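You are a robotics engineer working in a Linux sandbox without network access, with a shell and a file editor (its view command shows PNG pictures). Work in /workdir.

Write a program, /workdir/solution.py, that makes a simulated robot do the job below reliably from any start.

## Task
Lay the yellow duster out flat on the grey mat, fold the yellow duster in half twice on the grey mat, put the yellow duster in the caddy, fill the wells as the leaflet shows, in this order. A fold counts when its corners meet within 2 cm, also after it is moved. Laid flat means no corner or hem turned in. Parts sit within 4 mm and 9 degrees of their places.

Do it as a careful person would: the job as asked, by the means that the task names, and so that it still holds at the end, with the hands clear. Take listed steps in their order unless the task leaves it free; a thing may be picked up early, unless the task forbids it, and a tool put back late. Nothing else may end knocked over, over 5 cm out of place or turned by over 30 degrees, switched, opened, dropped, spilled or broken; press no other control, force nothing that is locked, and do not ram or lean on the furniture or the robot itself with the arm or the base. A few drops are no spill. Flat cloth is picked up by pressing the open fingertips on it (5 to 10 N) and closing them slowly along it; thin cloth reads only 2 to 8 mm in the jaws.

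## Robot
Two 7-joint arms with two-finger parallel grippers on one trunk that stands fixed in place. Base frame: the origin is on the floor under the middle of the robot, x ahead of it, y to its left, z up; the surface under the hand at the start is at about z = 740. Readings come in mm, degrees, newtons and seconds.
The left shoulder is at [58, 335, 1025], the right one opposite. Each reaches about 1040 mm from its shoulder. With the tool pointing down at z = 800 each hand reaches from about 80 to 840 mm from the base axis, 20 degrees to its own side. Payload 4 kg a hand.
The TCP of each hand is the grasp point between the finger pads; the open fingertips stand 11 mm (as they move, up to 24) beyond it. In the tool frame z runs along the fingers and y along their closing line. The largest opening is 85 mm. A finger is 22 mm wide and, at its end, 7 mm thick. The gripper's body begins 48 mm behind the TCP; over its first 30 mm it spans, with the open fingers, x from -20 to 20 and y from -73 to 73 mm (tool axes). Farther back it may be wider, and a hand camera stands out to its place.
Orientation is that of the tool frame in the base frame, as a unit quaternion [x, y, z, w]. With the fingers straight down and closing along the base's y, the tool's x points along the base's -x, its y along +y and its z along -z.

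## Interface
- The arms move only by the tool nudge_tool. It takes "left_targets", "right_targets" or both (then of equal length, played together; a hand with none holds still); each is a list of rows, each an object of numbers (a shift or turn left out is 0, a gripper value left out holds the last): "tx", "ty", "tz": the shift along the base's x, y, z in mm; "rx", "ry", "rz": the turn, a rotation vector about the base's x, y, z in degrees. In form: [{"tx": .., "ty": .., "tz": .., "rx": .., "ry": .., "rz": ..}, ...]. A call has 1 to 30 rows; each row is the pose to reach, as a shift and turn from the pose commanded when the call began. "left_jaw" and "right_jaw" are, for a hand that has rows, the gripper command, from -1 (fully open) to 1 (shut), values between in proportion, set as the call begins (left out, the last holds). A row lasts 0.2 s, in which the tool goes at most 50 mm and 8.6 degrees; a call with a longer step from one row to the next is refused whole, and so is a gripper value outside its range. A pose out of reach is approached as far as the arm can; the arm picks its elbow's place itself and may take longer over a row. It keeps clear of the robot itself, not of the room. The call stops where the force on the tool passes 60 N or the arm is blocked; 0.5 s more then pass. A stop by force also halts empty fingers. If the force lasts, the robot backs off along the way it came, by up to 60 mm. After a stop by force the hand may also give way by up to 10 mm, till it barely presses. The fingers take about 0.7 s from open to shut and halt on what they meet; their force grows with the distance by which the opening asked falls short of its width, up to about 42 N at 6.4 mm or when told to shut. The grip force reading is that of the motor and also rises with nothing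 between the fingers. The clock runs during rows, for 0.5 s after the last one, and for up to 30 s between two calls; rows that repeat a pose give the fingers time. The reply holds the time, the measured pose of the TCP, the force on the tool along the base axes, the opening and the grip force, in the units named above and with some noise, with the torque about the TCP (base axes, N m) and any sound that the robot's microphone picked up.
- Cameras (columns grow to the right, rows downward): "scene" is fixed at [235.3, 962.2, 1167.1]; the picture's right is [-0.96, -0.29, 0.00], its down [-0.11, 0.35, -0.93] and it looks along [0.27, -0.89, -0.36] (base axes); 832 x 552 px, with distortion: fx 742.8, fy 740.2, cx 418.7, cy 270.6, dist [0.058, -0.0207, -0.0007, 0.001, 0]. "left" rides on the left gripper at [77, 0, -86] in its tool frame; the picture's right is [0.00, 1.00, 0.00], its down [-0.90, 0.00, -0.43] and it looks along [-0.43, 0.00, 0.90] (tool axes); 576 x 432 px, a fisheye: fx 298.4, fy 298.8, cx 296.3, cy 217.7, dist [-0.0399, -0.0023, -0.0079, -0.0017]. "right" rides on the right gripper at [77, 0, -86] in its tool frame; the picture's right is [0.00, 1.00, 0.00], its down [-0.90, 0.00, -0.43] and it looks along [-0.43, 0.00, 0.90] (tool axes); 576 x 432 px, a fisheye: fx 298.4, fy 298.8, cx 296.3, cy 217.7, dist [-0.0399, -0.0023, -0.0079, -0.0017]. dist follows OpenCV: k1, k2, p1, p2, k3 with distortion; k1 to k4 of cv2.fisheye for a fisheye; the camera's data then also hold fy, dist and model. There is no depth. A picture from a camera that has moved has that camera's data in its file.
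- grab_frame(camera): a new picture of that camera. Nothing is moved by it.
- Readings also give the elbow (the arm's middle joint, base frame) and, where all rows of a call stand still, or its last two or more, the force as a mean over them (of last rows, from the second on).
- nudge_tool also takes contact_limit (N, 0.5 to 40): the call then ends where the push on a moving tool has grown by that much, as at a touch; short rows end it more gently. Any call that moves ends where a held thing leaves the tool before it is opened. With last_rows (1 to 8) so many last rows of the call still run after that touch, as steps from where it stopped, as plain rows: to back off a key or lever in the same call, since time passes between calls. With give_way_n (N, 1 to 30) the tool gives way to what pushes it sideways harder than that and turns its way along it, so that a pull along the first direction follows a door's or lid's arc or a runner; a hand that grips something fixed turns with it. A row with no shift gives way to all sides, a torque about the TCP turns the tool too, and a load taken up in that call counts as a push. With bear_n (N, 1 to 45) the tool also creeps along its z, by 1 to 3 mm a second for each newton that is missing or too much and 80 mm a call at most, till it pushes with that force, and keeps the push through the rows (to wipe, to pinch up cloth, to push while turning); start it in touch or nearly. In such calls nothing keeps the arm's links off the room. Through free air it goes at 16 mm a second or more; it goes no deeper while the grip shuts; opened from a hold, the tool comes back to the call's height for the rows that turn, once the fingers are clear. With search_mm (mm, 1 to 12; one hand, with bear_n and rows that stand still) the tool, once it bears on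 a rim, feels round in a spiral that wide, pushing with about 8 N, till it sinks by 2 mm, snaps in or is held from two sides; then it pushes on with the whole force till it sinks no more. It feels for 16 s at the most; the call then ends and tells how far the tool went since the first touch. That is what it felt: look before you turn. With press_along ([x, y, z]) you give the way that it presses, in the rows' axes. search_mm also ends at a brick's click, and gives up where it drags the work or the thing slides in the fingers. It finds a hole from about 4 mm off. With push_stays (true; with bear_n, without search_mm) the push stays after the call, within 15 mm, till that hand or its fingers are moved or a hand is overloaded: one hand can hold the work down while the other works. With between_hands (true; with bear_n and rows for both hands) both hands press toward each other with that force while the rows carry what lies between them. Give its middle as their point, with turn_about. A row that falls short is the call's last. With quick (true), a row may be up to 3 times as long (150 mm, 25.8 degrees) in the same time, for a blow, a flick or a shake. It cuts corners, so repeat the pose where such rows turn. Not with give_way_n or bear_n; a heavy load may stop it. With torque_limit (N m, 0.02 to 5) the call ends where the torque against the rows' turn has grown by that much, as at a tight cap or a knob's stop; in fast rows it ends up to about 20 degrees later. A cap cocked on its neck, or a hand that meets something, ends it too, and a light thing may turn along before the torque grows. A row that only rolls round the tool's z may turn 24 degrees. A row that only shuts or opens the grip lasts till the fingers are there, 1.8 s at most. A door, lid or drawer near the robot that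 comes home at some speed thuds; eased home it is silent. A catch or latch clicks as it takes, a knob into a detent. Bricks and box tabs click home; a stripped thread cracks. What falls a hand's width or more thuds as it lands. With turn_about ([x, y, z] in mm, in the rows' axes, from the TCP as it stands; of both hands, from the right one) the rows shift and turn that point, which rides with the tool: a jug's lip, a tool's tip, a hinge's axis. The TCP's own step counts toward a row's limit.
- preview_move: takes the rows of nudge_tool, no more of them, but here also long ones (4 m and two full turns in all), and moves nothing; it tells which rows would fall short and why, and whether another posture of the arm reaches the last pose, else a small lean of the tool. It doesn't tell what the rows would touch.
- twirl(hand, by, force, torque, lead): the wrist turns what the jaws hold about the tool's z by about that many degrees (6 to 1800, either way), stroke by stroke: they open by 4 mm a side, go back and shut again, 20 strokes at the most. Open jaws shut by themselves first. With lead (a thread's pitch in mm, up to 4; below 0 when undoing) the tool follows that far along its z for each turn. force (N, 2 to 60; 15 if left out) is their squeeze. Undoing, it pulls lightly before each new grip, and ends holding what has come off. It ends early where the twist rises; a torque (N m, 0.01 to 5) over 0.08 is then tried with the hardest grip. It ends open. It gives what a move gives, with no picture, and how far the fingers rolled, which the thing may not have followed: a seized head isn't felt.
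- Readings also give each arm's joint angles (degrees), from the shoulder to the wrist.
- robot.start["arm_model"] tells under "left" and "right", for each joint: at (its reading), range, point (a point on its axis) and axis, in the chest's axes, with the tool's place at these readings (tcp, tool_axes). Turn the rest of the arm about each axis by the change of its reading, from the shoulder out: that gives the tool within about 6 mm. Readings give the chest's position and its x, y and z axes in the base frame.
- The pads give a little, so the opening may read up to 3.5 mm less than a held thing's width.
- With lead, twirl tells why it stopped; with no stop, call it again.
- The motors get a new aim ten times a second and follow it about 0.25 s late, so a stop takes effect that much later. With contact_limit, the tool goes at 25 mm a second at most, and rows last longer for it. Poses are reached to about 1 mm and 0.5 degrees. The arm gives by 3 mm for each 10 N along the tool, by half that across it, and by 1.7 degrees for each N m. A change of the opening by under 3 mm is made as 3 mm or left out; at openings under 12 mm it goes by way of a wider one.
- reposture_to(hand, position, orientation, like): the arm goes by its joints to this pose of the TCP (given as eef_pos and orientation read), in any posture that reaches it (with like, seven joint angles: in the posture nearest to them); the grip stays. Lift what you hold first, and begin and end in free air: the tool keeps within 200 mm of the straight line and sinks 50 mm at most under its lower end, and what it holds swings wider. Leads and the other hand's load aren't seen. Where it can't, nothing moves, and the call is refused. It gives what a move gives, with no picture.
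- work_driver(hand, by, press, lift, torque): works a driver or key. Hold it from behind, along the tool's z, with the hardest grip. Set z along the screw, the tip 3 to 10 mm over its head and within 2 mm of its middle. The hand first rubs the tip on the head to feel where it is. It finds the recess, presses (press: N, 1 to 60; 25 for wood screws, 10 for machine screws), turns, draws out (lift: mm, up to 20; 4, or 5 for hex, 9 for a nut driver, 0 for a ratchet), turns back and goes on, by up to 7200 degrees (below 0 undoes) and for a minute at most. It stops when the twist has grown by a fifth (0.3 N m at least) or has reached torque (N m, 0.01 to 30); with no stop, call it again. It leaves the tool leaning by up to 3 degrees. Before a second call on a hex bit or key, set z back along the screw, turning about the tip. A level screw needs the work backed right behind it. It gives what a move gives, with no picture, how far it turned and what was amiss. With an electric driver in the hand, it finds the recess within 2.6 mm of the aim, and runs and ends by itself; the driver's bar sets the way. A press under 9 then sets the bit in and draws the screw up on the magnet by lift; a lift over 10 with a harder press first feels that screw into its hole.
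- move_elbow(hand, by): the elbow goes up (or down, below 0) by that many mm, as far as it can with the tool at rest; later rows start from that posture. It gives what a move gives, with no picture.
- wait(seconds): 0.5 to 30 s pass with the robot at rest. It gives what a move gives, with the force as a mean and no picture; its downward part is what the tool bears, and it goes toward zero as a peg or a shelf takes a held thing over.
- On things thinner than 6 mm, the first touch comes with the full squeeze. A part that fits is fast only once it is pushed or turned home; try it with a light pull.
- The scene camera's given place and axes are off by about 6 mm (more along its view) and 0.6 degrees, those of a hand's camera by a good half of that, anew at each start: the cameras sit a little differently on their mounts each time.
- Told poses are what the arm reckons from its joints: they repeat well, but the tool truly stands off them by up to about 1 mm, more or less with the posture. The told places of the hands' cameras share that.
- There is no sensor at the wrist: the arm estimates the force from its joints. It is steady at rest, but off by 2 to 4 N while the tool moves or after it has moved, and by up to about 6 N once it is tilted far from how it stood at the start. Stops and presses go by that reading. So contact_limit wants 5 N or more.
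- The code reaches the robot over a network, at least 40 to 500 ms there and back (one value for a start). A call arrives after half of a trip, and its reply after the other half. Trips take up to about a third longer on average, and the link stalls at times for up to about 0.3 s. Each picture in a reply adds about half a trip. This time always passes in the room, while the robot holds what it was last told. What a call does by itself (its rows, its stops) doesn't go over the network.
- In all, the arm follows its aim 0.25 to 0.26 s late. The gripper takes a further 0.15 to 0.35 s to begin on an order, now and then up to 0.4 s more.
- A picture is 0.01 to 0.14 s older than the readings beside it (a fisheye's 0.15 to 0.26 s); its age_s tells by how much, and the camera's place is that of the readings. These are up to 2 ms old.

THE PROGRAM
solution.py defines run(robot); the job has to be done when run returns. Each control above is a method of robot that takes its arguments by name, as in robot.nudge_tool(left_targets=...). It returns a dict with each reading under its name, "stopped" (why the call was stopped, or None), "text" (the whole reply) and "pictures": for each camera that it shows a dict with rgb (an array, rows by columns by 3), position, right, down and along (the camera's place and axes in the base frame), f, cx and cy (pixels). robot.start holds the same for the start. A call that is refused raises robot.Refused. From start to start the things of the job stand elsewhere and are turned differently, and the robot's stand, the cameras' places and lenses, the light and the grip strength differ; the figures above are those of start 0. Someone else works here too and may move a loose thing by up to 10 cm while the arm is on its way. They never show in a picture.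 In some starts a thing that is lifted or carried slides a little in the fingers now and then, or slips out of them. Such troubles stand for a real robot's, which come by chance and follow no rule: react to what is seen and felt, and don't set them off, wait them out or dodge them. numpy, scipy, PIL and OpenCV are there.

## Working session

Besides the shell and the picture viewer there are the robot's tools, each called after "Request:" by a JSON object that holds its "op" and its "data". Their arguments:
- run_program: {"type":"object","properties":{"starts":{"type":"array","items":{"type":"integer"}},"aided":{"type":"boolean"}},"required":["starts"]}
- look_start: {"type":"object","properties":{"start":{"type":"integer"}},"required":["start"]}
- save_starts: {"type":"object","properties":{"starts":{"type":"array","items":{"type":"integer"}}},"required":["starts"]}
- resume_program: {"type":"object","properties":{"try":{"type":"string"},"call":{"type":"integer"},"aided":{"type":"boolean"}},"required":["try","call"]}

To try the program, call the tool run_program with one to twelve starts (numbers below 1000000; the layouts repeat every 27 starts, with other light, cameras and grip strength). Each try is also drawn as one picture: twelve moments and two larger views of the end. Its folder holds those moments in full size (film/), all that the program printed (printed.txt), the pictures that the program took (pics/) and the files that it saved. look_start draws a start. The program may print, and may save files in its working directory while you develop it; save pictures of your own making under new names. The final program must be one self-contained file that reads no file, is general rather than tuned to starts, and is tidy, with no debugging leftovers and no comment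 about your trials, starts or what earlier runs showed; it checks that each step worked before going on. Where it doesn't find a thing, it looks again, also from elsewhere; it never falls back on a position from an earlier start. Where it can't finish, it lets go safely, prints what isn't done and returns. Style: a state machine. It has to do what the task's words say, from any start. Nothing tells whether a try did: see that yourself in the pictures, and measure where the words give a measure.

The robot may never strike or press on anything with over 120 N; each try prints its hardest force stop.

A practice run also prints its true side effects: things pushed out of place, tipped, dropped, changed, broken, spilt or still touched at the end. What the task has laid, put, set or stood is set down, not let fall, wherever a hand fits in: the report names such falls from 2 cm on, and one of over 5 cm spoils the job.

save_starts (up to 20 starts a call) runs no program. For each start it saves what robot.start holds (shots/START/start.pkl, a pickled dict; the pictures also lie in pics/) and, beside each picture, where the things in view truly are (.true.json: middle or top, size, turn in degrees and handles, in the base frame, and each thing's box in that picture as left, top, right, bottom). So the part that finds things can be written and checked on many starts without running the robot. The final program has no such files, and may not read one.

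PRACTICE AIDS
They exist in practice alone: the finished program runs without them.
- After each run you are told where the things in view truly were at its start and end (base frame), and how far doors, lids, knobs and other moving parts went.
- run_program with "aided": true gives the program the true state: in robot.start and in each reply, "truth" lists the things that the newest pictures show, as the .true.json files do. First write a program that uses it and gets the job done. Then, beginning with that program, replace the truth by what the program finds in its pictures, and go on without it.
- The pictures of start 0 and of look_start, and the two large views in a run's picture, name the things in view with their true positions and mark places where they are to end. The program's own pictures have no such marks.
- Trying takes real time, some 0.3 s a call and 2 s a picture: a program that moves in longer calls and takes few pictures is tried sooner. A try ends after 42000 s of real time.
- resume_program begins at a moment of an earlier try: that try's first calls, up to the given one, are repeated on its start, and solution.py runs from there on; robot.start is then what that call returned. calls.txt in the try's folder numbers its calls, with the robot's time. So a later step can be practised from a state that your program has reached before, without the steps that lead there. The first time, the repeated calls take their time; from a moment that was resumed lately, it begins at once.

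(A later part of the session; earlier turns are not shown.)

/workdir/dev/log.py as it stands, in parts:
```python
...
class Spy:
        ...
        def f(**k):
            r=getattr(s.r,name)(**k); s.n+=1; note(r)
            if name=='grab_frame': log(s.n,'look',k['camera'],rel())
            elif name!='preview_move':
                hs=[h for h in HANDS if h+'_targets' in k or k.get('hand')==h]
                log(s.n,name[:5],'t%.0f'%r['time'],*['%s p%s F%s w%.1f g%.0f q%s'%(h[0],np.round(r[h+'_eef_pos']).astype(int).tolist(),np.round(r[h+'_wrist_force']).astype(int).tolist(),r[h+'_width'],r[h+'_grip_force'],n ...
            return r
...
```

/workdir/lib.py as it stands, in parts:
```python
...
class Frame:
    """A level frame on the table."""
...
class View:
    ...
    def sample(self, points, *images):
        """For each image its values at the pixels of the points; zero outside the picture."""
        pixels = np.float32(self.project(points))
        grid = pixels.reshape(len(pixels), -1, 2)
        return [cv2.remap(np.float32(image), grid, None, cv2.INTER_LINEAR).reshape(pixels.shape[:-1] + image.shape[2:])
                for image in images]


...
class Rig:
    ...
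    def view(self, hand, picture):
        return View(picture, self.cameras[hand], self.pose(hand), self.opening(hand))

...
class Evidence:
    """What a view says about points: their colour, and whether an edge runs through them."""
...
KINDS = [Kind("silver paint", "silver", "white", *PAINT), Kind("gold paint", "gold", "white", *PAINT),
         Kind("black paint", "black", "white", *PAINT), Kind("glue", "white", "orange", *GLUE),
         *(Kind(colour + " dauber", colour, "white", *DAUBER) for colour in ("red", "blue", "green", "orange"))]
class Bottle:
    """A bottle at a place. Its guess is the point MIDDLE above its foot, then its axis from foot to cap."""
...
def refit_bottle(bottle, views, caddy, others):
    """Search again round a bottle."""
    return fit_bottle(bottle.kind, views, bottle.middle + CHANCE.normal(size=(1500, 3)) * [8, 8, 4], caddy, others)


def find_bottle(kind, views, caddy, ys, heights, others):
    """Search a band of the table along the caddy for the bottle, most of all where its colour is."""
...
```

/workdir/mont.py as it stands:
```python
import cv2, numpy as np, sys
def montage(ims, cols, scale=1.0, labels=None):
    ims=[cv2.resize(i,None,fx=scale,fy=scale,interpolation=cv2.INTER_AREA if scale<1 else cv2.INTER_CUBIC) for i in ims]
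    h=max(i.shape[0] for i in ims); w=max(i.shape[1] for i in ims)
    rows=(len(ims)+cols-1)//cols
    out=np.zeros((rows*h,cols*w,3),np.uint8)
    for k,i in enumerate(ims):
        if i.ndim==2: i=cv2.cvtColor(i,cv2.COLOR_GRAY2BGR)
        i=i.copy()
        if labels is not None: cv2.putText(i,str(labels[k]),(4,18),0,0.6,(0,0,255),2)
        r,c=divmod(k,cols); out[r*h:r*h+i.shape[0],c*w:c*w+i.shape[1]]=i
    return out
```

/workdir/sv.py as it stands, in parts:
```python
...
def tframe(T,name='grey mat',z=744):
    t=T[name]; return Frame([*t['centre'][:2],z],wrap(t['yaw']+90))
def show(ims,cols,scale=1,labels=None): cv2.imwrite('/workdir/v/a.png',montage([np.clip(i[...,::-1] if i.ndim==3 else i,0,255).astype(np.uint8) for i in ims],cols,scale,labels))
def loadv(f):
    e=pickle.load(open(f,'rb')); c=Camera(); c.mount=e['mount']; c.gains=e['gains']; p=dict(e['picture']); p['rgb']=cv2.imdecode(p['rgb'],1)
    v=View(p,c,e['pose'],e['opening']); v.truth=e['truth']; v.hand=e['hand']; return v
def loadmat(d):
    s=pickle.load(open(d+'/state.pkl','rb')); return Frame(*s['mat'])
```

View /workdir/v/a.png

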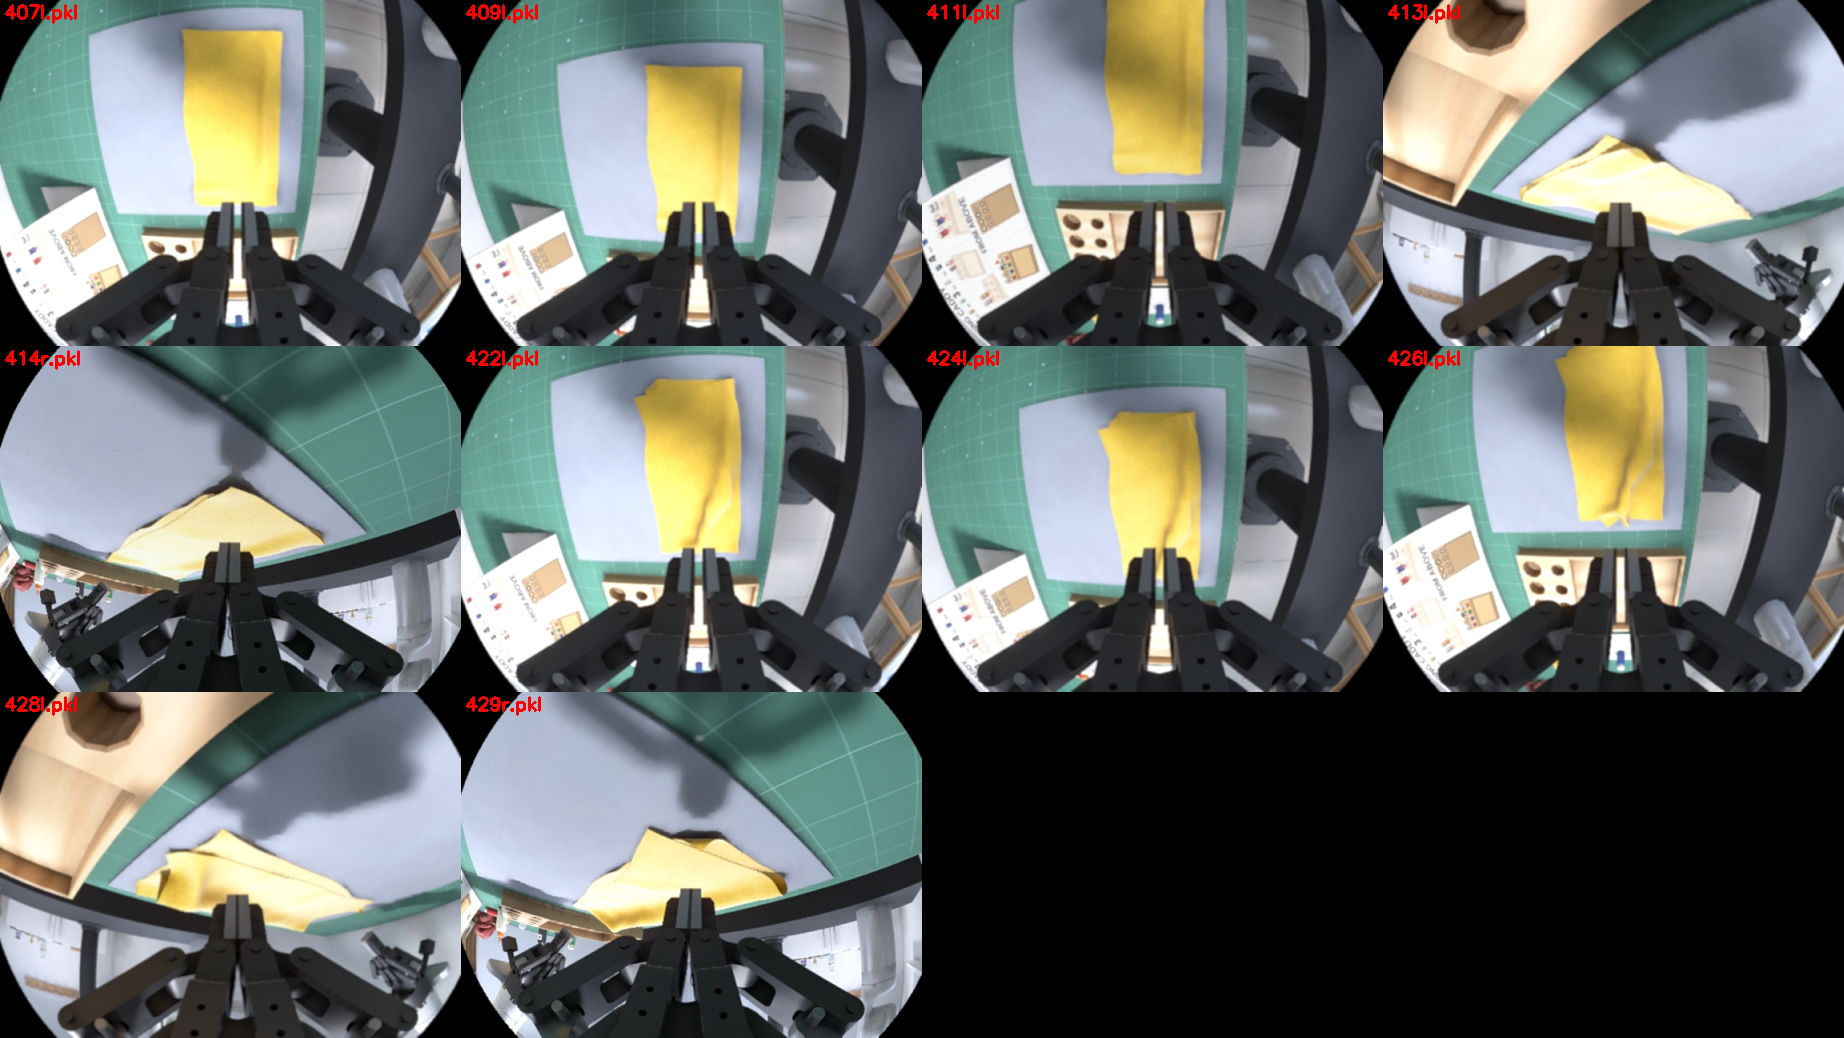

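```bash
cd /workdir; cat src/j_fill.py; cat src/g_bottles.py
```

```text
# ---------------------------------------------------------------- filling the wells

SEEN = 0.2
SQUEEZE = 6.5


def carried(bottle, pose, new_pose):
    """The bottle in the hand after that has gone from one pose to another."""
    spin = new_pose[1] @ pose[1].T
    return Bottle(bottle.kind, np.r_[new_pose[0] + spin @ (bottle.middle - pose[0]), spin @ bottle.axis])


class BottleSteps:
    """The states that bring the bottles into their wells. The left hand does all of it."""

    def see(self, target, yaw, distance, lean=(0.0, 0.0, 0.0)):
        self.rig.fly({LEFT: self.rig.viewpoint(LEFT, target, yaw, distance, lean)}, {LEFT: 85}, CARRY_Z, near=40)
        return Evidence(self.rig.look(LEFT))

    def see_caddy(self):
        """Find the caddy left of the mat, from more places if need be."""
        views, guess = [], self.caddy or Frame(self.mat.at(0, 320), self.mat.yaw)
        for yaw, distance in ((110, 330), (250, 330), (180, 420)):
            views.append(self.see(guess.origin, yaw, distance))
            caddy, score = fit_caddy(views, guesses_round(guess, 140, 30, 4000), self.unfilled())
            if score > 0.27:
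                self.caddy = caddy
                return views
        raise Setback("the caddy was not found")

    def see_wells(self):
        """Look at the wells from close above, to place the caddy exactly and to know which bottles sit in them."""
        for _ in range(2):
            view = self.see(self.caddy.at(100, 0), 90, 210)
            caddy, score = fit_caddy([view], guesses_round(self.caddy, 6, 3, 200), self.unfilled())
            self.note("wells", round(score, 2), self.caddy.local(caddy.at(100, 0)).round(1))
            if score > 0.27:
                self.caddy = caddy
                self.filled = [kind for kind in self.brought if shows_cap(self.in_well(kind), view)]
                return
            self.see_caddy()
        raise Setback("the wells were not found")

    def unfilled(self):
        return [kind for kind in KINDS if kind not in self.filled]

    def in_well(self, kind):
        return Bottle.standing(kind, self.caddy.world(well_place(kind) - UP * CADDY_DEPTH))

    def others(self, kind):
        return [self.in_well(other) if other in self.filled else self.bottles[other]
                for other in KINDS if other != kind and (other in self.filled or other in self.bottles)]

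    def find_bottles(self):
        """Find the bottles that are still out: left of the caddy, else anywhere round it, on it and on the mat."""
        views = self.see_caddy()
        self.see_wells()
        caddy, phantoms = self.caddy, self.phantoms
        self.bottles, self.phantoms = {}, []
        beside = [(-90, 205, 90, 15), (110, 205, 90, 15), (110, 205, 270, -15), (-90, 205, 270, -15)]
        around = [(-90, 400, 270, 0), (110, 400, 270, 0), (90, 0, 200, 0), (-90, 0, 130, 0), (-90, -250, 90, 0), (110, -250, 90, 0)]
        for spots, ys, heights, least in ((beside, (105, 440), (13, 21, 29, 35), SEEN), (around, (-560, 620), (13, 21, 32, 43), 0.6 * SEEN)):
            lost = [kind for kind in self.unfilled()[::-1] if kind not in self.bottles]
            views += [self.see(caddy.at(x, y, -10), yaw, 300, lean * caddy.ey) for x, y, yaw, lean in spots if lost]
            for kind in lost:
                bottle = find_bottle(kind, views, caddy, ys, heights, self.others(kind) + [other for other in phantoms if other.kind == kind])
                self.note(kind.name, round(bottle.score, 2), bottle.guess.round(2))
                if bottle.score > least:
                    self.bottles[kind] = bottle
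        self.leaflet = fit_leaflet(views, guesses_round(Frame(caddy.at(240, 0), caddy.yaw), 130, 25, 3000))[0]
        return self.check_wells

    def planner(self, kind):
        return Planner(self.rig.arms[LEFT], self.mat, self.caddy, self.leaflet, self.others(kind))

    def fetch(self):
        """Look at the next bottle again from close by, and pick it up."""
        kind = self.unfilled()[0]
        if kind not in self.bottles:
            raise Setback(f"the {kind.name} was not found")
        bottle, well, planner = self.bottles[kind], self.in_well(kind), self.planner(kind)
        self.grasp, roll, self.goal, self.roll = planner.plan(bottle, well, self.failed)
        self.note(self.grasp.kind.name, self.grasp.height, self.grasp.angle, self.grasp.sees_foot, roll, self.goal.guess.round(1), self.roll, round(planner.cost))
        tool = self.grasp.pose(bottle, roll)[1]
        yaw, lean = yaw_and_lean(tool)
        views = [self.see(bottle.middle, yaw, distance, lean / 3 + side * level(tool[:, 1])) for side, distance in ((25, 250), (-5, 220))]
        seen = refit_bottle(bottle, views, self.caddy, self.others(kind))
        self.note("seen", round(seen.score, 2), (seen.guess - bottle.guess).round(2))
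        if seen.score < max(0.15, 0.65 * bottle.score * (seen.gap(bottle) > 4)):
            self.phantoms = [bottle]
            raise Setback(f"the {kind.name} is not where it was seen")
        self.bottles[kind] = seen
        if seen.gap(bottle) > 8:
            return self.fetch
        self.pick(seen, self.grasp.pose(seen, roll))
        return self.insert if self.goal is well else self.set_aside

    def pick(self, bottle, pose):
        """Come down gently with the fingers on both sides of the bottle, grip it and lift it."""
        rig = self.rig
        way = unit(UP - pose[1][:, 1] * pose[1][2, 1])
        above = pose[0] + way * (bottle.balls()[:, 2].max() + 44 - pose[0][2]), pose[1]
        rig.fly({LEFT: (np.r_[above[0][:2], TRAVEL_Z], pose[1])}, {LEFT: self.grasp.opening})
        rig.go({LEFT: above}, step=20)
        self.lower(pose, 4, 4)
        if rig.miss(LEFT, pose) > 7:
            raise Setback(f"the hand met something on its way to the {bottle.kind.name}")
        rig.hold([LEFT], {LEFT: self.grasp.width - SQUEEZE}, rows=2)
        place, tool = rig.pose(LEFT)
        self.held = self.grasp.settled(bottle, (place, tool)), (place, tool)
        self.check_hold()
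        self.note("grip", rig.opening(LEFT), rig.squeeze(LEFT))
        rig.go({LEFT: [(place + way * 12, tool), (np.r_[place[:2], CARRY_Z], tool)]}, step=15)
        self.check_hold()

    def lower(self, pose, step, near):
        """Move gently until the hand is near the pose or really bears on something."""
        for _ in range(3):
            before = self.rig.pose(LEFT)[0]
            self.rig.move({LEFT: pose}, step=step, contact_limit=7)
            if self.rig.miss(LEFT, pose) < near or self.rig.force(LEFT)[2] > 6 or norm(self.rig.pose(LEFT)[0] - before) < 1:
                return

    def holds(self):
        return self.held is not None and abs(self.rig.opening(LEFT) - self.grasp.width + 0.8) < 3

    def check_hold(self):
        if not self.holds():
            raise Setback(f"the hand does not hold the {self.held[0].kind.name}")

    def in_hand(self):
        return carried(*self.held, self.rig.pose(LEFT))

    def carry_over(self, foot_z):
        """Bring the bottle over its goal, and see how it lies in the fingers. Returns the pose that puts it at the goal."""
        rig, goal = self.rig, self.goal
        pose = self.grasp.pose(goal, self.roll)
        rig.fly({LEFT: raised(pose, foot_z - goal.at(0)[2])}, height=CARRY_Z)
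        self.check_hold()
        self.peek_held()
        tool = turn(np.degrees(np.cross(carried(*self.held, pose).axis, goal.axis))) @ pose[1]
        return pose[0] + goal.at(0) - carried(*self.held, (pose[0], tool)).at(0), tool

    def peek_held(self):
        pass

    def let_go(self):
        rig = self.rig
        rig.hold([LEFT], {LEFT: self.grasp.opening}, rows=2)
        self.held = None
        place, tool = rig.pose(LEFT)
        rig.go({LEFT: [(place + UP * 40, tool), (np.r_[place[:2], TRAVEL_Z], tool)]}, step=15)

    def set_aside(self):
        """Put the bottle down on the mat, to take it with a better grasp."""
        rig, kind = self.rig, self.goal.kind
        pose = self.carry_over(self.goal.at(0)[2] + 25)
        rig.go({LEFT: raised(pose, 8)}, step=6)
        self.lower(raised(pose, -4), 1.2, 2)
        self.note("down", (self.in_hand().at(0) - self.goal.at(0)).round(1), rig.force(LEFT))
        self.bottles[kind] = Bottle(kind, self.goal.guess, SEEN)
        self.let_go()
        return self.fetch

    def insert(self):
        """Lower the bottle into its well, feeling for it if it comes down on the rim."""
        rig, kind = self.rig, self.goal.kind
        self.brought.add(kind)
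        del self.bottles[kind]
        pose = self.carry_over(CADDY_Z + 12)
        rig.go({LEFT: raised(pose, CADDY_DEPTH + 7)}, step=5)
        self.lower(raised(pose, -4), 1.5, 8)
        self.note("sunk", (self.in_hand().at(0) - self.goal.at(0)).round(1), rig.force(LEFT))
        if self.in_hand().at(0)[2] > CADDY_Z - 6:
            rig.hold([LEFT], rows=5, search_mm=7, **pressing(6))
            self.note("searched", (self.in_hand().at(0) - self.goal.at(0)).round(1))
        if self.in_hand().at(0)[2] > CADDY_Z - CADDY_DEPTH / 2:
            raise Setback(f"the {kind.name} did not go into its well")
        self.let_go()
        self.filled.append(kind)
        return self.check_wells

    def check_wells(self):
        self.see_wells()
        return self.fetch if self.unfilled() else None

    def recover_bottle(self):
        """Get the hand clear, put down what it still holds, and look for everything anew."""
        rig = self.rig
        self.failed += [self.grasp] if self.grasp else []
        place, tool = rig.pose(LEFT)
        rig.move({LEFT: (np.r_[place[:2], max(place[2], CARRY_Z)], tool)}, step=12)
        if self.holds():
            planner = self.planner(self.grasp.kind)
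            _, self.goal, self.roll = planner.best_goal(self.grasp, planner.waiting_places(self.grasp.kind))
            return self.set_aside
        self.held = self.grasp = None
        return self.find_bottles
# ---------------------------------------------------------------- seeing the bottles

BOARD_Z = TABLE_Z + 6
BOTTLE_SPREAD = np.array([1, 1, 0.6, 0.04, 0.04, 0.04])


def bottle_score(kind, views, guesses, width):
    """How well the views show such a bottle at each guess.

    Its marks have a height, a radius and an arc: 0 at the outline's side, 1 facing the camera, -1 facing away.
    """
    outline = [(h, kind.radius, 0) for h in np.linspace(3, kind.shoulder - 3, 6)]
    outline += [(h, CAP_RADIUS, 0) for h in (kind.neck + 4, kind.rim - 2)]
    outline += [(h, r, arc) for h, r, arcs in ((0, kind.radius, (0.3, 0.6, 0.9)), (kind.rim, CAP_RADIUS, (-0.4, -0.8)),
                                               (kind.neck, CAP_RADIUS, (0.5, 0.85)), (kind.shoulder, kind.radius, (-0.25,))) for arc in arcs]
    body = list(itertools.product((5, 14, 24, kind.shoulder - 6), [kind.radius], (0.45, 0.8)))
    cap = [(kind.rim - 2, 5, 0), (kind.rim - 2, 6, 0.7)]
    heights, radii, arcs = np.repeat(outline + body + cap, 2, 0).T
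    sides = np.resize([1, -1], len(arcs))
    first_body, first_cap = 2 * len(outline), 2 * len(outline + body)
    middles, axes = guesses[:, None, :3], guesses[:, None, 3:]
    spine = middles + axes * (heights - MIDDLE)[:, None]
    edges, bodies, caps = [], [], []
    for view in views:
        across = np.cross(axes, view.place - middles)
        grazing = np.arcsin(np.minimum(radii / np.maximum(norm(across), 1), 0.9))
        from_below = ((view.place - spine) * axes).sum(-1) < 0
        facing = np.sign(arcs) * np.where(from_below & np.isin(heights, (0, kind.rim)), -1, 1)
        angles = (grazing + np.abs(arcs) * (facing * np.pi / 2 - grazing))[..., None]
        across, front = unit(across) * sides[:, None], np.cross(unit(across), axes)
        points = spine + radii[:, None] * (np.cos(angles) * across + np.sin(angles) * front)
        ways = np.where(arcs[:, None] == 0, axes, np.cos(angles) * front - np.sin(angles) * across)
        edges.append(view.edge(points[:, :first_body], ways[:, :first_body], width))
        bodies.append(view.colour(kind.colour, points[:, first_body:first_cap]))
        caps.append(view.colour(kind.cap, points[:, first_cap:]))
    return pooled(edges) * np.sqrt(pooled(bodies) * (0.1 + 0.9 * pooled(caps)))


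def shows_cap(bottle, view):
    """Whether the cap's colour is where a standing bottle would have its cap."""
    ring = bottle.at(bottle.kind.rim) + [5 * toward(angle) for angle in range(0, 360, 30)]
    return pooled([view.colour(bottle.kind.cap, ring)]) > 0.4


def is_over(frame, half, points, x=0.0):
    return (np.abs(frame.local(points)[..., :2] - [x, 0]) < half).all(-1)


def at_rest(kind, guesses, caddy):
    """The guesses, changed so that they stand, lean or lie on the table, the board or the caddy."""
    on_caddy = is_over(caddy, CADDY_HALF, guesses[:, :3])
    tilt = np.degrees(np.arccos(unit(guesses[:, 3:])[:, 2]))
    tilt = np.radians(np.where(tilt < 20, 0, np.where((tilt > 85) & ~on_caddy, 90, np.minimum(tilt, 130))))
    axes = unit(level(guesses[:, 3:])) * np.sin(tilt)[:, None] + UP * np.cos(tilt)[:, None]
    above = MIDDLE * np.abs(np.cos(tilt)) + kind.radius * np.sin(tilt)
    return np.c_[guesses[:, :2], np.clip(guesses[:, 2], TABLE_Z + above, np.where(on_caddy, CADDY_Z, BOARD_Z) + above), axes]


def fit_bottle(kind, views, seeds, caddy, others):
    """The best bottle of the kind with its middle near one of the seeds, and not inside the others."""
    balls = np.concatenate([other.balls() for other in others] + [np.zeros((1, 4))])

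    def score(guesses, width):
        free = (norm(guesses[:, None, :3] - balls[:, :3]) > balls[:, 3] + kind.radius - 6).all(1)
        leaning = (guesses[:, 5] < 0.99) & (np.abs(guesses[:, 5]) > 0.01)
        return bottle_score(kind, views, guesses, width) * free * (1 - 0.06 * leaning)

    def settle(guesses):
        return at_rest(kind, guesses, caddy)

    rise = np.where(is_over(caddy, CADDY_HALF, seeds), CHANCE.uniform(-0.6, 1, len(seeds)),
                    ramp(seeds[:, 2], TABLE_Z + kind.radius + 4, TABLE_Z + MIDDLE + 4) ** 2)[:, None]
    guesses = settle(np.c_[seeds, unit(level(CHANCE.normal(size=seeds.shape))) * np.sqrt(1 - rise ** 2) + UP * rise])
    guesses = distinct(guesses, score(guesses, 2.5), 20, 10 * BOTTLE_SPREAD)
    return Bottle(kind, *climb(score, guesses, BOTTLE_SPREAD, settle, (5, 4, 4, 3, 2, 2, 1, 1, 0.5, 0.3)))


def refit_bottle(bottle, views, caddy, others):
    """Search again round a bottle."""
    return fit_bottle(bottle.kind, views, bottle.middle + CHANCE.normal(size=(1500, 3)) * [8, 8, 4], caddy, others)


def find_bottle(kind, views, caddy, ys, heights, others):
    """Search a band of the table along the caddy for the bottle, most of all where its colour is."""
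    places = np.stack([grid(caddy, np.arange(-260, 340, 5.0), np.arange(*ys, 5.0), TABLE_Z + z - CADDY_Z) for z in heights], 2)
    likeness = pooled([view.colour(kind.colour, places[..., None, :]) for view in views])
    weights = np.maximum(cv2.blur(likeness, (3, 3)) - 0.7 * cv2.blur(likeness, (13, 13)), 0).ravel() ** 3 + 1e-9
    seeds = CHANCE.choice(places.reshape(-1, 3), 3000, p=weights / weights.sum())
    first = fit_bottle(kind, views, seeds + CHANCE.normal(size=seeds.shape) * 2, caddy, others)
    return max(first, refit_bottle(first, views, caddy, others), key=lambda bottle: bottle.score)
```

```bash
cd /workdir; grep -A400 "^## find_bottles" runs/121_start708/log.txt | sed 's/ q\[.*\]  *$//; s/ q\[[^]]*\]//' | cut -c1-130 | head -150
```

```text
## find_bottles 185 [[7, 250, 4], [-2, 253, 5], [4, 256, 14], [1, 253, 3]] top 35 open 0.26
186 nudge t360 l p[519, 162, 1002] F[-1, 1, 0] w85.2 g0
187 look left [[7, 250, 4], [-2, 253, 5], [4, 256, 14], [1, 253, 3]] top 35 open 0.26
188 nudge t363 l p[615, 188, 887] F[1, 1, 2] w85.2 g0
189 look left [[7, 250, 4], [-2, 253, 5], [4, 256, 14], [1, 253, 3]] top 35 open 0.26
#> wells 0.46 [100.9  -0.4   0. ]
190 nudge t366 l p[431, 325, 957] F[3, 0, 0] w85.2 g0
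191 look left [[7, 250, 4], [-2, 253, 5], [4, 256, 14], [1, 253, 3]] top 35 open 0.26
192 nudge t368 l p[633, 317, 956] F[0, 0, -1] w85.2 g0
193 look left [[7, 250, 4], [-2, 253, 5], [4, 256, 14], [1, 253, 3]] top 35 open 0.26
194 nudge t374 l p[636, 424, 958] F[0, 1, 0] w85.2 g0
195 look left [[7, 250, 4], [-2, 253, 5], [4, 256, 14], [1, 253, 3]] top 35 open 0.26
196 nudge t377 l p[436, 431, 956] F[1, 1, 1] w85.2 g0
197 look left [[7, 250, 4], [-2, 253, 5], [4, 256, 14], [1, 253, 3]] top 35 open 0.26
#> orange dauber 0.38 [459.03 411.66 774.     0.     0.     1.  ]
#> green dauber 0.45 [471.48 345.65 774.     0.     0.     1.  ]
#> blue dauber 0.44 [601.54 330.29 774.     0.     0.     1.  ]
#> red dauber 0.42 [377.63 325.19 751.85  -1.     0.01   0.  ]
#> glue 0.39 [649.27 322.63 773.82   0.     0.     1.  ]
#> black paint 0.4 [548.65 432.81 774.     0.     0.     1.  ]
#> gold paint 0.4 [650.97 418.39 774.     0.     0.     1.  ]
#> silver paint 0.31 [380.06 410.78 756.52  -1.     0.03   0.  ]
## check_wells 197 
198 nudge t391 l p[616, 188, 888] F[0, 2, 2] w85.2 g0
199 look left 
#> wells 0.46 [100.3  -0.    0. ]
## fetch 199 
#> silver paint 30 90 True 0 [505.9 -63.9 759.   -1.    0.    0. ] 0 16
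200 nudge t396 l p[369, 478, 897] F[0, 0, 4] w85.2 g0
201 look left 
202 nudge t398 l p[361, 400, 883] F[1, 1, 0] w85.2 g0
203 look left 
#> seen 0.34 [-0.25  0.14 -1.08  0.    0.01  0.  ]
204 nudge t401 l p[377, 411, 879] F[0, 2, -1] w36.9 g0
205 nudge t402 l p[378, 410, 800] F[0, 1, 1] w36.9 g0
206 nudge t405 l p[378, 411, 769] F[0, 1, 2] w36.9 g0
207 nudge t407 l p[378, 411, 769] F[0, 1, 2] w29.6 g19
#> grip 29.6 19.4
208 nudge t409 l p[378, 411, 910] F[0, 1, -1] w29.6 g19
## set_aside 208 sil[371, 411, 896, 90, 0]
209 nudge t413 l p[504, -64, 880] F[0, 1, 0] w23.6 g0 stopped in row 13 (left hand): the held thing left the tool; the commanded p
!! set_aside a move was stopped: stopped in row 13 (left hand): the held thing left the tool; the commanded pose is now the measur
## recover_bottle 209 sil[505, -74, 759, 90, 0]
210 nudge t414 l p[504, -64, 910] F[-1, 0, -1] w23.6 g0
## find_bottles 210 
211 nudge t418 l p[520, 161, 1003] F[0, 1, -1] w85.2 g0
212 look left 
213 nudge t420 l p[616, 189, 886] F[0, 0, 3] w85.2 g0
214 look left 
#> wells 0.46 [100.8  -0.3   0. ]
215 nudge t423 l p[431, 324, 957] F[2, 0, -1] w85.2 g0
216 look left [[7, 250, 4], [-2, 253, 5], [4, 256, 14], [1, 253, 3]] top 35 open 0.26
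217 nudge t426 l p[632, 317, 957] F[0, 0, -1] w85.2 g0
218 look left [[7, 250, 4], [-2, 253, 5], [4, 256, 14], [1, 253, 3]] top 35 open 0.26
219 nudge t432 l p[635, 424, 957] F[-1, -2, 1] w85.2 g0
220 look left [[7, 250, 4], [-2, 253, 5], [4, 256, 14], [1, 253, 3]] top 35 open 0.26
221 nudge t435 l p[435, 432, 956] F[0, 1, 0] w85.2 g0
222 look left [[7, 250, 4], [-2, 253, 5], [4, 256, 14], [1, 253, 3]] top 35 open 0.26
#> orange dauber 0.38 [459.49 411.44 774.     0.     0.     1.  ]
#> green dauber 0.44 [471.79 345.8  774.     0.     0.     1.  ]
#> blue dauber 0.45 [601.99 330.45 774.     0.     0.     1.  ]
#> red dauber 0.42 [377.97 325.24 751.61  -1.     0.02   0.  ]
#> glue 0.39 [649.74 322.51 774.     0.     0.     1.  ]
#> black paint 0.4 [549.12 432.79 774.     0.     0.     1.  ]
#> gold paint 0.41 [651.16 418.58 774.     0.     0.     1.  ]
#> silver paint 0.16 [622.09 325.12 758.14   0.95  -0.32   0.  ]
223 nudge t444 l p[442, 574, 964] F[1, -1, 0] w85.2 g0
224 look left 
225 nudge t447 l p[641, 565, 964] F[0, 0, 0] w85.2 g0
226 look left 
227 nudge t451 l p[607, 168, 964] F[0, 1, 2] w85.2 g0
228 look left 
229 nudge t454 l p[427, 172, 963] F[1, 1, 0] w85.2 g0
230 look left 
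231 nudge t457 l p[417, -78, 964] F[0, 1, 1] w85.2 g0
232 look left 
233 nudge t460 l p[602, -73, 962] F[-1, 1, 0] w85.2 g0
234 look left 
#> silver paint 0.15 [619.97 320.64 755.3    1.    -0.03   0.  ]
## check_wells 234 
235 nudge t466 l p[616, 187, 888] F[1, 1, 1] w85.2 g0
236 look left 
#> wells 0.47 [100.   -0.1   0. ]
## fetch 236 
#> silver paint 33 105 False -15 [505.9 -63.9 759.   -1.    0.    0. ] 0 31
237 nudge t470 l p[597, 397, 890] F[-2, 0, 3] w85.2 g0
238 look left 
239 nudge t473 l p[589, 319, 880] F[-1, 2, 1] w85.2 g0
240 look left 
#> seen 0.14 [ 2.03  5.31  5.7  -0.04 -0.27  0.  ]
!! fetch the silver paint is not where it was seen
## recover_bottle 240 
241 nudge t475 l p[589, 320, 910] F[0, 1, 0] w85.2 g0
## find_bottles 241 
242 nudge t478 l p[520, 161, 1003] F[0, 0, 1] w85.2 g0
243 look left 
244 nudge t480 l p[615, 190, 887] F[-1, 1, 1] w85.2 g0
245 look left 
#> wells 0.47 [100.5   0.1   0. ]
246 nudge t483 l p[431, 324, 956] F[0, 0, -2] w85.2 g0
247 look left [[7, 250, 4], [-2, 253, 5], [4, 256, 14], [1, 253, 3]] top 35 open 0.26
248 nudge t486 l p[632, 316, 956] F[1, 0, -1] w85.2 g0
249 look left [[7, 250, 4], [-2, 253, 5], [4, 256, 14], [1, 253, 3]] top 35 open 0.26
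250 nudge t492 l p[634, 424, 957] F[-1, 1, 0] w85.2 g0
251 look left [[7, 250, 4], [-2, 253, 5], [4, 256, 14], [1, 253, 3]] top 35 open 0.26
252 nudge t495 l p[435, 432, 957] F[0, 1, 1] w85.2 g0
253 look left [[7, 250, 4], [-2, 253, 5], [4, 256, 14], [1, 253, 3]] top 35 open 0.26
#> orange dauber 0.37 [459.58 411.51 774.     0.     0.     1.  ]
#> green dauber 0.45 [471.83 345.88 774.     0.     0.     1.  ]
#> blue dauber 0.45 [602.11 330.53 774.     0.     0.     1.  ]
#> red dauber 0.42 [377.3  325.02 751.16  -1.     0.02   0.  ]
#> glue 0.39 [649.74 322.62 773.84   0.     0.     1.  ]
#> black paint 0.4 [549.18 433.06 774.     0.     0.     1.  ]
#> gold paint 0.41 [651.18 418.59 774.     0.     0.     1.  ]
#> silver paint 0.16 [454.02 368.35 771.98   0.46  -0.59   0.66]
254 nudge t504 l p[440, 574, 964] F[-1, 0, 0] w85.2 g0
255 look left 
256 nudge t506 l p[640, 565, 964] F[-1, 0, 0] w85.2 g0
257 look left 
258 nudge t511 l p[606, 167, 964] F[0, 0, -1] w85.2 g0
259 look left 
260 nudge t515 l p[427, 172, 964] F[0, 2, -1] w85.2 g0
261 look left 
262 nudge t518 l p[416, -78, 964] F[-1, 1, 1] w85.2 g0
263 look left 
264 nudge t520 l p[603, -74, 963] F[-2, 1, 1] w85.2 g0
265 look left 
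#> silver paint 0.12 [626.14 339.13 771.12  -0.62  -0.15   0.77]
## check_wells 265 
266 nudge t526 l p[616, 189, 887] F[0, 0, 1] w85.2 g0
267 look left 
#> wells 0.47 [100.2  -0.1   0. ]
## fetch 267 
!! fetch the silver paint was not found
## recover_bottle 267 
268 nudge t528 l p[616, 188, 910] F[-1, 0, -1] w85.2 g0
## find_bottles 268 
269 nudge t529 l p[519, 161, 1002] F[1, 1, 0] w85.2 g0
270 look left 
271 nudge t532 l p[615, 189, 886] F[-1, 0, 0] w85.2 g0
272 look left 
#> wells 0.47 [100.5  -0.7   0. ]
273 nudge t535 l p[431, 325, 957] F[2, 1, -1] w85.2 g0
274 look left [[7, 250, 4], [-2, 253, 5], [4, 256, 14], [1, 253, 3]] top 35 open 0.26
275 nudge t538 l p[632, 316, 956] F[1, 1, 0] w85.2 g0
276 look left [[7, 250, 4], [-2, 253, 5], [4, 256, 14], [1, 253, 3]] top 35 open 0.26
277 nudge t544 l p[635, 424, 956] F[-1, -1, 2] w85.2 g0
278 look left [[7, 250, 4], [-2, 253, 5], [4, 256, 14], [1, 253, 3]] top 35 open 0.26
279 nudge t546 l p[435, 431, 957] F[1, 1, 1] w85.2 g0
280 look left [[7, 250, 4], [-2, 253, 5], [4, 256, 14], [1, 253, 3]] top 35 open 0.26
```

```bash
cd /workdir; cat src/e_fit.py src/e_things.py; python - <<E
from sv import *
d='runs/121_start708'; mat=loadmat(d)
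fs=[f'{d}/view{n}l.pkl' for n in (212,228,230,232,234,201)]
show([loadv(f).raw for f in fs],3,1,[f[-8:] for f in fs])
print(loadv(fs[3]).truth['silver paint bottle'])
E
```

```text
# ---------------------------------------------------------------- fitting models to views

CHANCE = np.random.default_rng(0)


def ramp(value, low, high):
    return np.clip((value - low) / (high - low), 0, 1)


def hue_likeness(tint, typical, spread):
    """How much a tint is the typical one, which light may have made paler."""
    hue = np.degrees(np.arctan2(tint[..., 1], tint[..., 0]))
    return np.exp(-(wrap(hue - heading(typical)) / spread) ** 4) * ramp(norm(tint), 0.2, 0.38)


def grey_likeness(tint, typical, spread):
    return np.exp(-(norm(tint - np.float32(typical)) / spread) ** 2)


COLOURS = {
    "red": lambda tint, light: hue_likeness(tint, (0.76, 0.05), 22),
    "blue": lambda tint, light: hue_likeness(tint, (-0.32, 0.48), 25),
    "green": lambda tint, light: hue_likeness(tint, (-0.50, -0.34), 16),
    "orange": lambda tint, light: hue_likeness(tint, (0.44, -0.44), 18),
    "gold": lambda tint, light: hue_likeness(tint, (0.14, -0.50), 15),
    "wood": lambda tint, light: grey_likeness(tint, (0.13, -0.18), 0.14),
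    "table": lambda tint, light: grey_likeness(tint, TABLE_TINT, 0.15),
    "black": lambda tint, light: grey_likeness(tint, (-0.02, 0.07), 0.2) * ramp(light, -0.05, -0.35),
    "silver": lambda tint, light: grey_likeness(tint, (-0.03, 0.09), 0.09) * ramp(light, -0.35, -0.05) * ramp(light, 0.9, 0.35),
    "white": lambda tint, light: grey_likeness(tint, (0.0, 0.02), 0.13) * ramp(light, -0.2, 0.2),
}


class Evidence:
    """What a view says about points: their colour, and whether an edge runs through them."""

    def __init__(self, view):
        self.view, self.place, self.maps = view, view.placed()[0], {}
        table = is_table(view.tint) & view.clear
        brightness = np.median(view.rgb[table if table.sum() > 2000 else view.clear, 1]) + 8
        self.light = np.log((cv2.blur(view.rgb.mean(2), (3, 3)) + 8) / brightness)
        self.image = np.dstack([cv2.GaussianBlur(view.rgb, (0, 0), 0.7) / brightness, view.clear]).astype(np.float32)

    def colour(self, name, points):
        """The likeness to the colour, and whether the points are in clear sight."""
        if name not in self.maps:
            self.maps[name] = np.dstack([COLOURS[name](self.view.tint, self.light), self.view.clear]).astype(np.float32)
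        values = self.view.sample(points, self.maps[name])[0]
        return values[..., 0], values[..., 1] > 0.99

    def edge(self, points, ways, width):
        """The contrast across lines through the points, from 0 to 1, and whether they are in clear sight."""
        across = unit(np.cross(ways, points - self.place)) * (width + norm(points - self.place)[..., None] / 400)
        first, second = (self.view.sample(points + sign * across, self.image)[0] for sign in (1, -1))
        contrast = norm(first[..., :3] - second[..., :3])
        return contrast / (contrast + 0.3), np.minimum(first[..., 3], second[..., 3]) > 0.99


def pooled(findings):
    """The mean of values over their points in clear sight, in all views; lower where few are."""
    values, clear = (np.concatenate(part, axis=-1) for part in zip(*findings))
    return (values * clear).sum(-1) / (clear.sum(-1) + 0.1 * clear.shape[-1])


def climb(score, guesses, spread, settle=lambda guesses: guesses, scales=(4, 3, 2, 1.5, 1, 0.7, 0.5, 0.3), tries=40):
    """Improve each guess by random steps that shrink. Returns the best one and its score.

    The score takes rows of guesses and the width, in mm, over which edges are to be felt.
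    """
    for scale in scales:
        steps = CHANCE.normal(size=(len(guesses), tries, len(spread))) * spread * scale
        steps *= CHANCE.uniform(0.2, 1, (len(guesses), tries, 1)) * (np.arange(tries) > 0)[:, None]
        trials = settle((guesses[:, None] + steps).reshape(-1, len(spread)))
        scores = score(trials, scale / 2).reshape(len(guesses), tries)
        order = np.argsort(-scores.max(1))[:max(2 * len(guesses) // 3, 1)]
        guesses = trials.reshape(len(guesses), tries, -1)[order, scores.argmax(1)[order]]
    return guesses[0], scores.max()


def distinct(guesses, scores, count, spread):
    """The best guesses that differ from each other by the spread."""
    chosen = []
    while len(chosen) < count and scores.max() > -1:
        chosen.append(guesses[scores.argmax()])
        scores = np.where(norm((guesses - chosen[-1]) / spread) < 1, -1, scores)
    return np.array(chosen)
# ---------------------------------------------------------------- the bottles

@dataclass(frozen=True)
class Kind:
    """A bottle's colours, its radius, and the heights of its shoulder, its neck, its cap's rim and its top."""
    name: str
    colour: str
    cap: str
    radius: float
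    shoulder: float
    neck: float
    rim: float
    height: float


PAINT, GLUE, DAUBER = (15.0, 56, 62, 74, 74), (17.0, 56, 62, 74, 92), (11.0, 46, 46, 56, 60)
CAP_RADIUS, MIDDLE = 9.8, 28.0

# In the order of the leaflet's steps and wells.
KINDS = [Kind("silver paint", "silver", "white", *PAINT), Kind("gold paint", "gold", "white", *PAINT),
         Kind("black paint", "black", "white", *PAINT), Kind("glue", "white", "orange", *GLUE),
         *(Kind(colour + " dauber", colour, "white", *DAUBER) for colour in ("red", "blue", "green", "orange"))]


class Bottle:
    """A bottle at a place. Its guess is the point MIDDLE above its foot, then its axis from foot to cap."""

    def __init__(self, kind, guess, score=1.0):
        self.kind, self.guess, self.score = kind, np.array(guess, float), score
        self.middle, self.axis = self.guess[:3], self.guess[3:]

    @classmethod
    def standing(cls, kind, foot):
        return cls(kind, np.r_[foot + UP * MIDDLE, UP])

    def at(self, height):
        return self.middle + np.multiply.outer(np.subtract(height, MIDDLE), self.axis)

    def gap(self, other):
        return norm(self.at([0, 60]) - other.at([0, 60])).max()

    def balls(self):
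        """Middles and radii of balls that fill it."""
        kind = self.kind
        heights = np.r_[np.linspace(0.6 * kind.radius, kind.neck - 0.6 * kind.radius, 8), kind.rim - 6, kind.height - 5]
        return np.c_[self.at(heights), [kind.radius] * 8 + [CAP_RADIUS, 6]]
{'name': 'silver paint bottle', 'centre': [505.0, -74.0, 759.0], 'size': [30.0, 30.0, 74.0], 'yaw': -102.0, 'tilt': 90, 'foot_top_z': [742.0, 775.0]}
```

View /workdir/v/a.png

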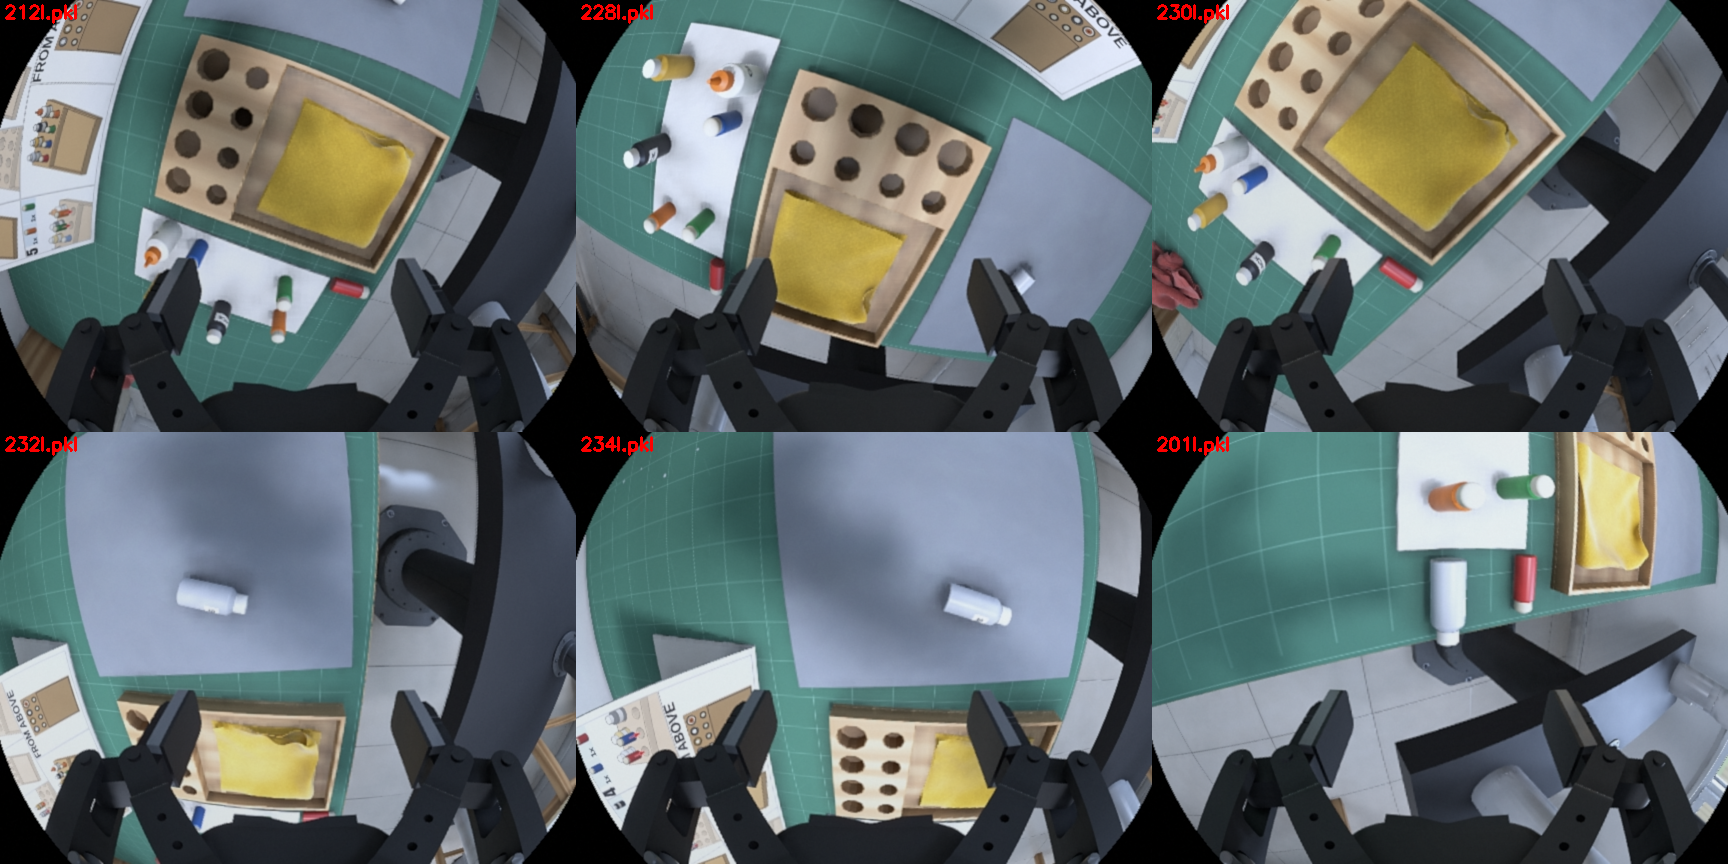

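```bash
cd /workdir; ls -la dev/bottles.pkl; head -c 1500 dev/_t_b.py; echo; head -c 1200 dev/bot.py; python - <<E
from sv import *
import lib,time
d='runs/121_start708'
V=[loadv(f'{d}/view{n}l.pkl') for n in (212,216,218,220,222,224,226,228,230,232,234)]; T=V[-1].truth
E=[Evidence(v) for v in V]; caddy=tframe(T,'caddy',770); caddy=Frame(caddy.origin,caddy.yaw); k=KINDS[0]
b=Bottle(k,[514,-76,759,-0.98,0.2,0])
for name,ev in (('all',E),('two',E[-2:])):
    r=refit_bottle(b,ev,caddy,[]); print(name,r.guess,r.score)
for e in E[-2:]:
    print(e.view.sample(r.middle[None]+[[0,0,15],[0,0,14],[0,60,-15],[60,60,-15]],e.light,e.view.tint))
t=time.time(); r=find_bottle(k,E[-2:],caddy,(-560,-100),(13,21,32,43),[]); print(r.guess,r.score,time.time()-t)
E
grep -l "silver paint" runs/1*/printed.txt
```

```text
-rw-r--r-- 1 agent agent 28068 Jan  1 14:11 dev/bottles.pkl
from dev._bt import *
from multiprocessing import Pool
cv2.setNumThreads(1)
def one(f):
    s,views,T,mat=cload(f); TC=tframe(T,'caddy',770)
    E={v.tag:Evidence(v) for v in views if v.tag in('b1','b2','b3','b4','caddy','wells')}; ev=[e for k,e in E.items() if k!='wells']
    t0=time.time(); out=[]; G={}
    C,sc=fit_caddy([E['caddy']],guesses_round(Frame(mat.at(0,320),mat.yaw),120,25,3000)); out.append('C %.2f %s'%(sc,TC.local(C.at(100,0))[:2].round(1)-[100,0]))
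    C,sc=fit_caddy([E['wells']],guesses_round(C,4,2,100)); out.append('%.2f %s'%(sc,TC.local(C.at(100,0))[:2].round(1)-[100,0]))
    L,sc=fit_leaflet(ev,guesses_round(Frame(C.at(240,0),C.yaw),130,25,3000)); TL=tframe(T,'caddy leaflet',740); out.append('L %.2f %s'%(sc,TL.local(L.at(96.5,210))[:2].round()-[0,210]))
    for kind in KINDS[::-1]: G[kind]=find_bottle(kind,ev,C,(-240,300),(90,420),G.values())
    for kind in KINDS[::-1]:
        b=G[kind]; e,dt=err(kind,b.guess,T); out.append('%s %.2f%s'%(kind.name[:3],b.score,' %.1f/%.0f/%.0f'%(norm(e[:2]),e[2],dt) if norm(e)>2.7 or abs(dt)>2.5 else ''))
    return s%27,'%.0fs '%(time.time()-t0)+'|'.join(out),dict(G={k.name:v.guess for k,v in G.items()},C=(C.origin,C.yaw),L=(L.origin,L.yaw),M=(mat.origin,mat.yaw))
if __name__=='__main__':
    R={}
    for s,l,G in Pool(2).imap(one,surveys()): print(s,l,flush=True); R[s]=G
    pickle.dump(R,open('dev/bottles.pkl','wb'))

Job.find_duster=lambda self: self.find_bottles
all [515.8  -74.22 755.44  -0.97   0.24   0.  ] 0.16296068522064913
two [514.55 -75.3  759.95  -0.97   0.25   0.  ] 0.3192364700985885
[array([0.52, 0.52, 0.32, 0.32], dtype=float32), array([[-0.01,  0.06],
       [-0.01,  0.06],
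       [-0.03,  0.14],
       [-0.03,  0.13]], dtype=float32)]
[array([0.67, 0.67, 0.19, 0.16], dtype=float32), array([[-0.  ,  0.03],
       [-0.  ,  0.03],
       [-0.05,  0.15],
       [-0.05,  0.14]], dtype=float32)]
[804.66 -11.89 759.27  -1.     0.06   0.  ] 0.2227150494139821 0.35260868072509766
runs/103_start401/printed.txt
runs/103_start410/printed.txt
runs/104_start401/printed.txt
runs/105_start401/printed.txt
runs/106_start401/printed.txt
runs/107_start414/printed.txt
runs/107_start428/printed.txt
runs/107_start435/printed.txt
runs/114_start401/printed.txt
runs/114_start408/printed.txt
runs/114_start411/printed.txt
runs/114_start412/printed.txt
runs/114_start413/printed.txt
runs/114_start414/printed.txt
runs/114_start415/printed.txt
runs/114_start416/printed.txt
runs/114_start418/printed.txt
runs/114_start423/printed.txt
runs/114_start433/printed.txt
runs/114_start435/printed.txt
runs/121_start704/printed.txt
runs/121_start708/printed.txt
runs/121_start724/printed.txt
```

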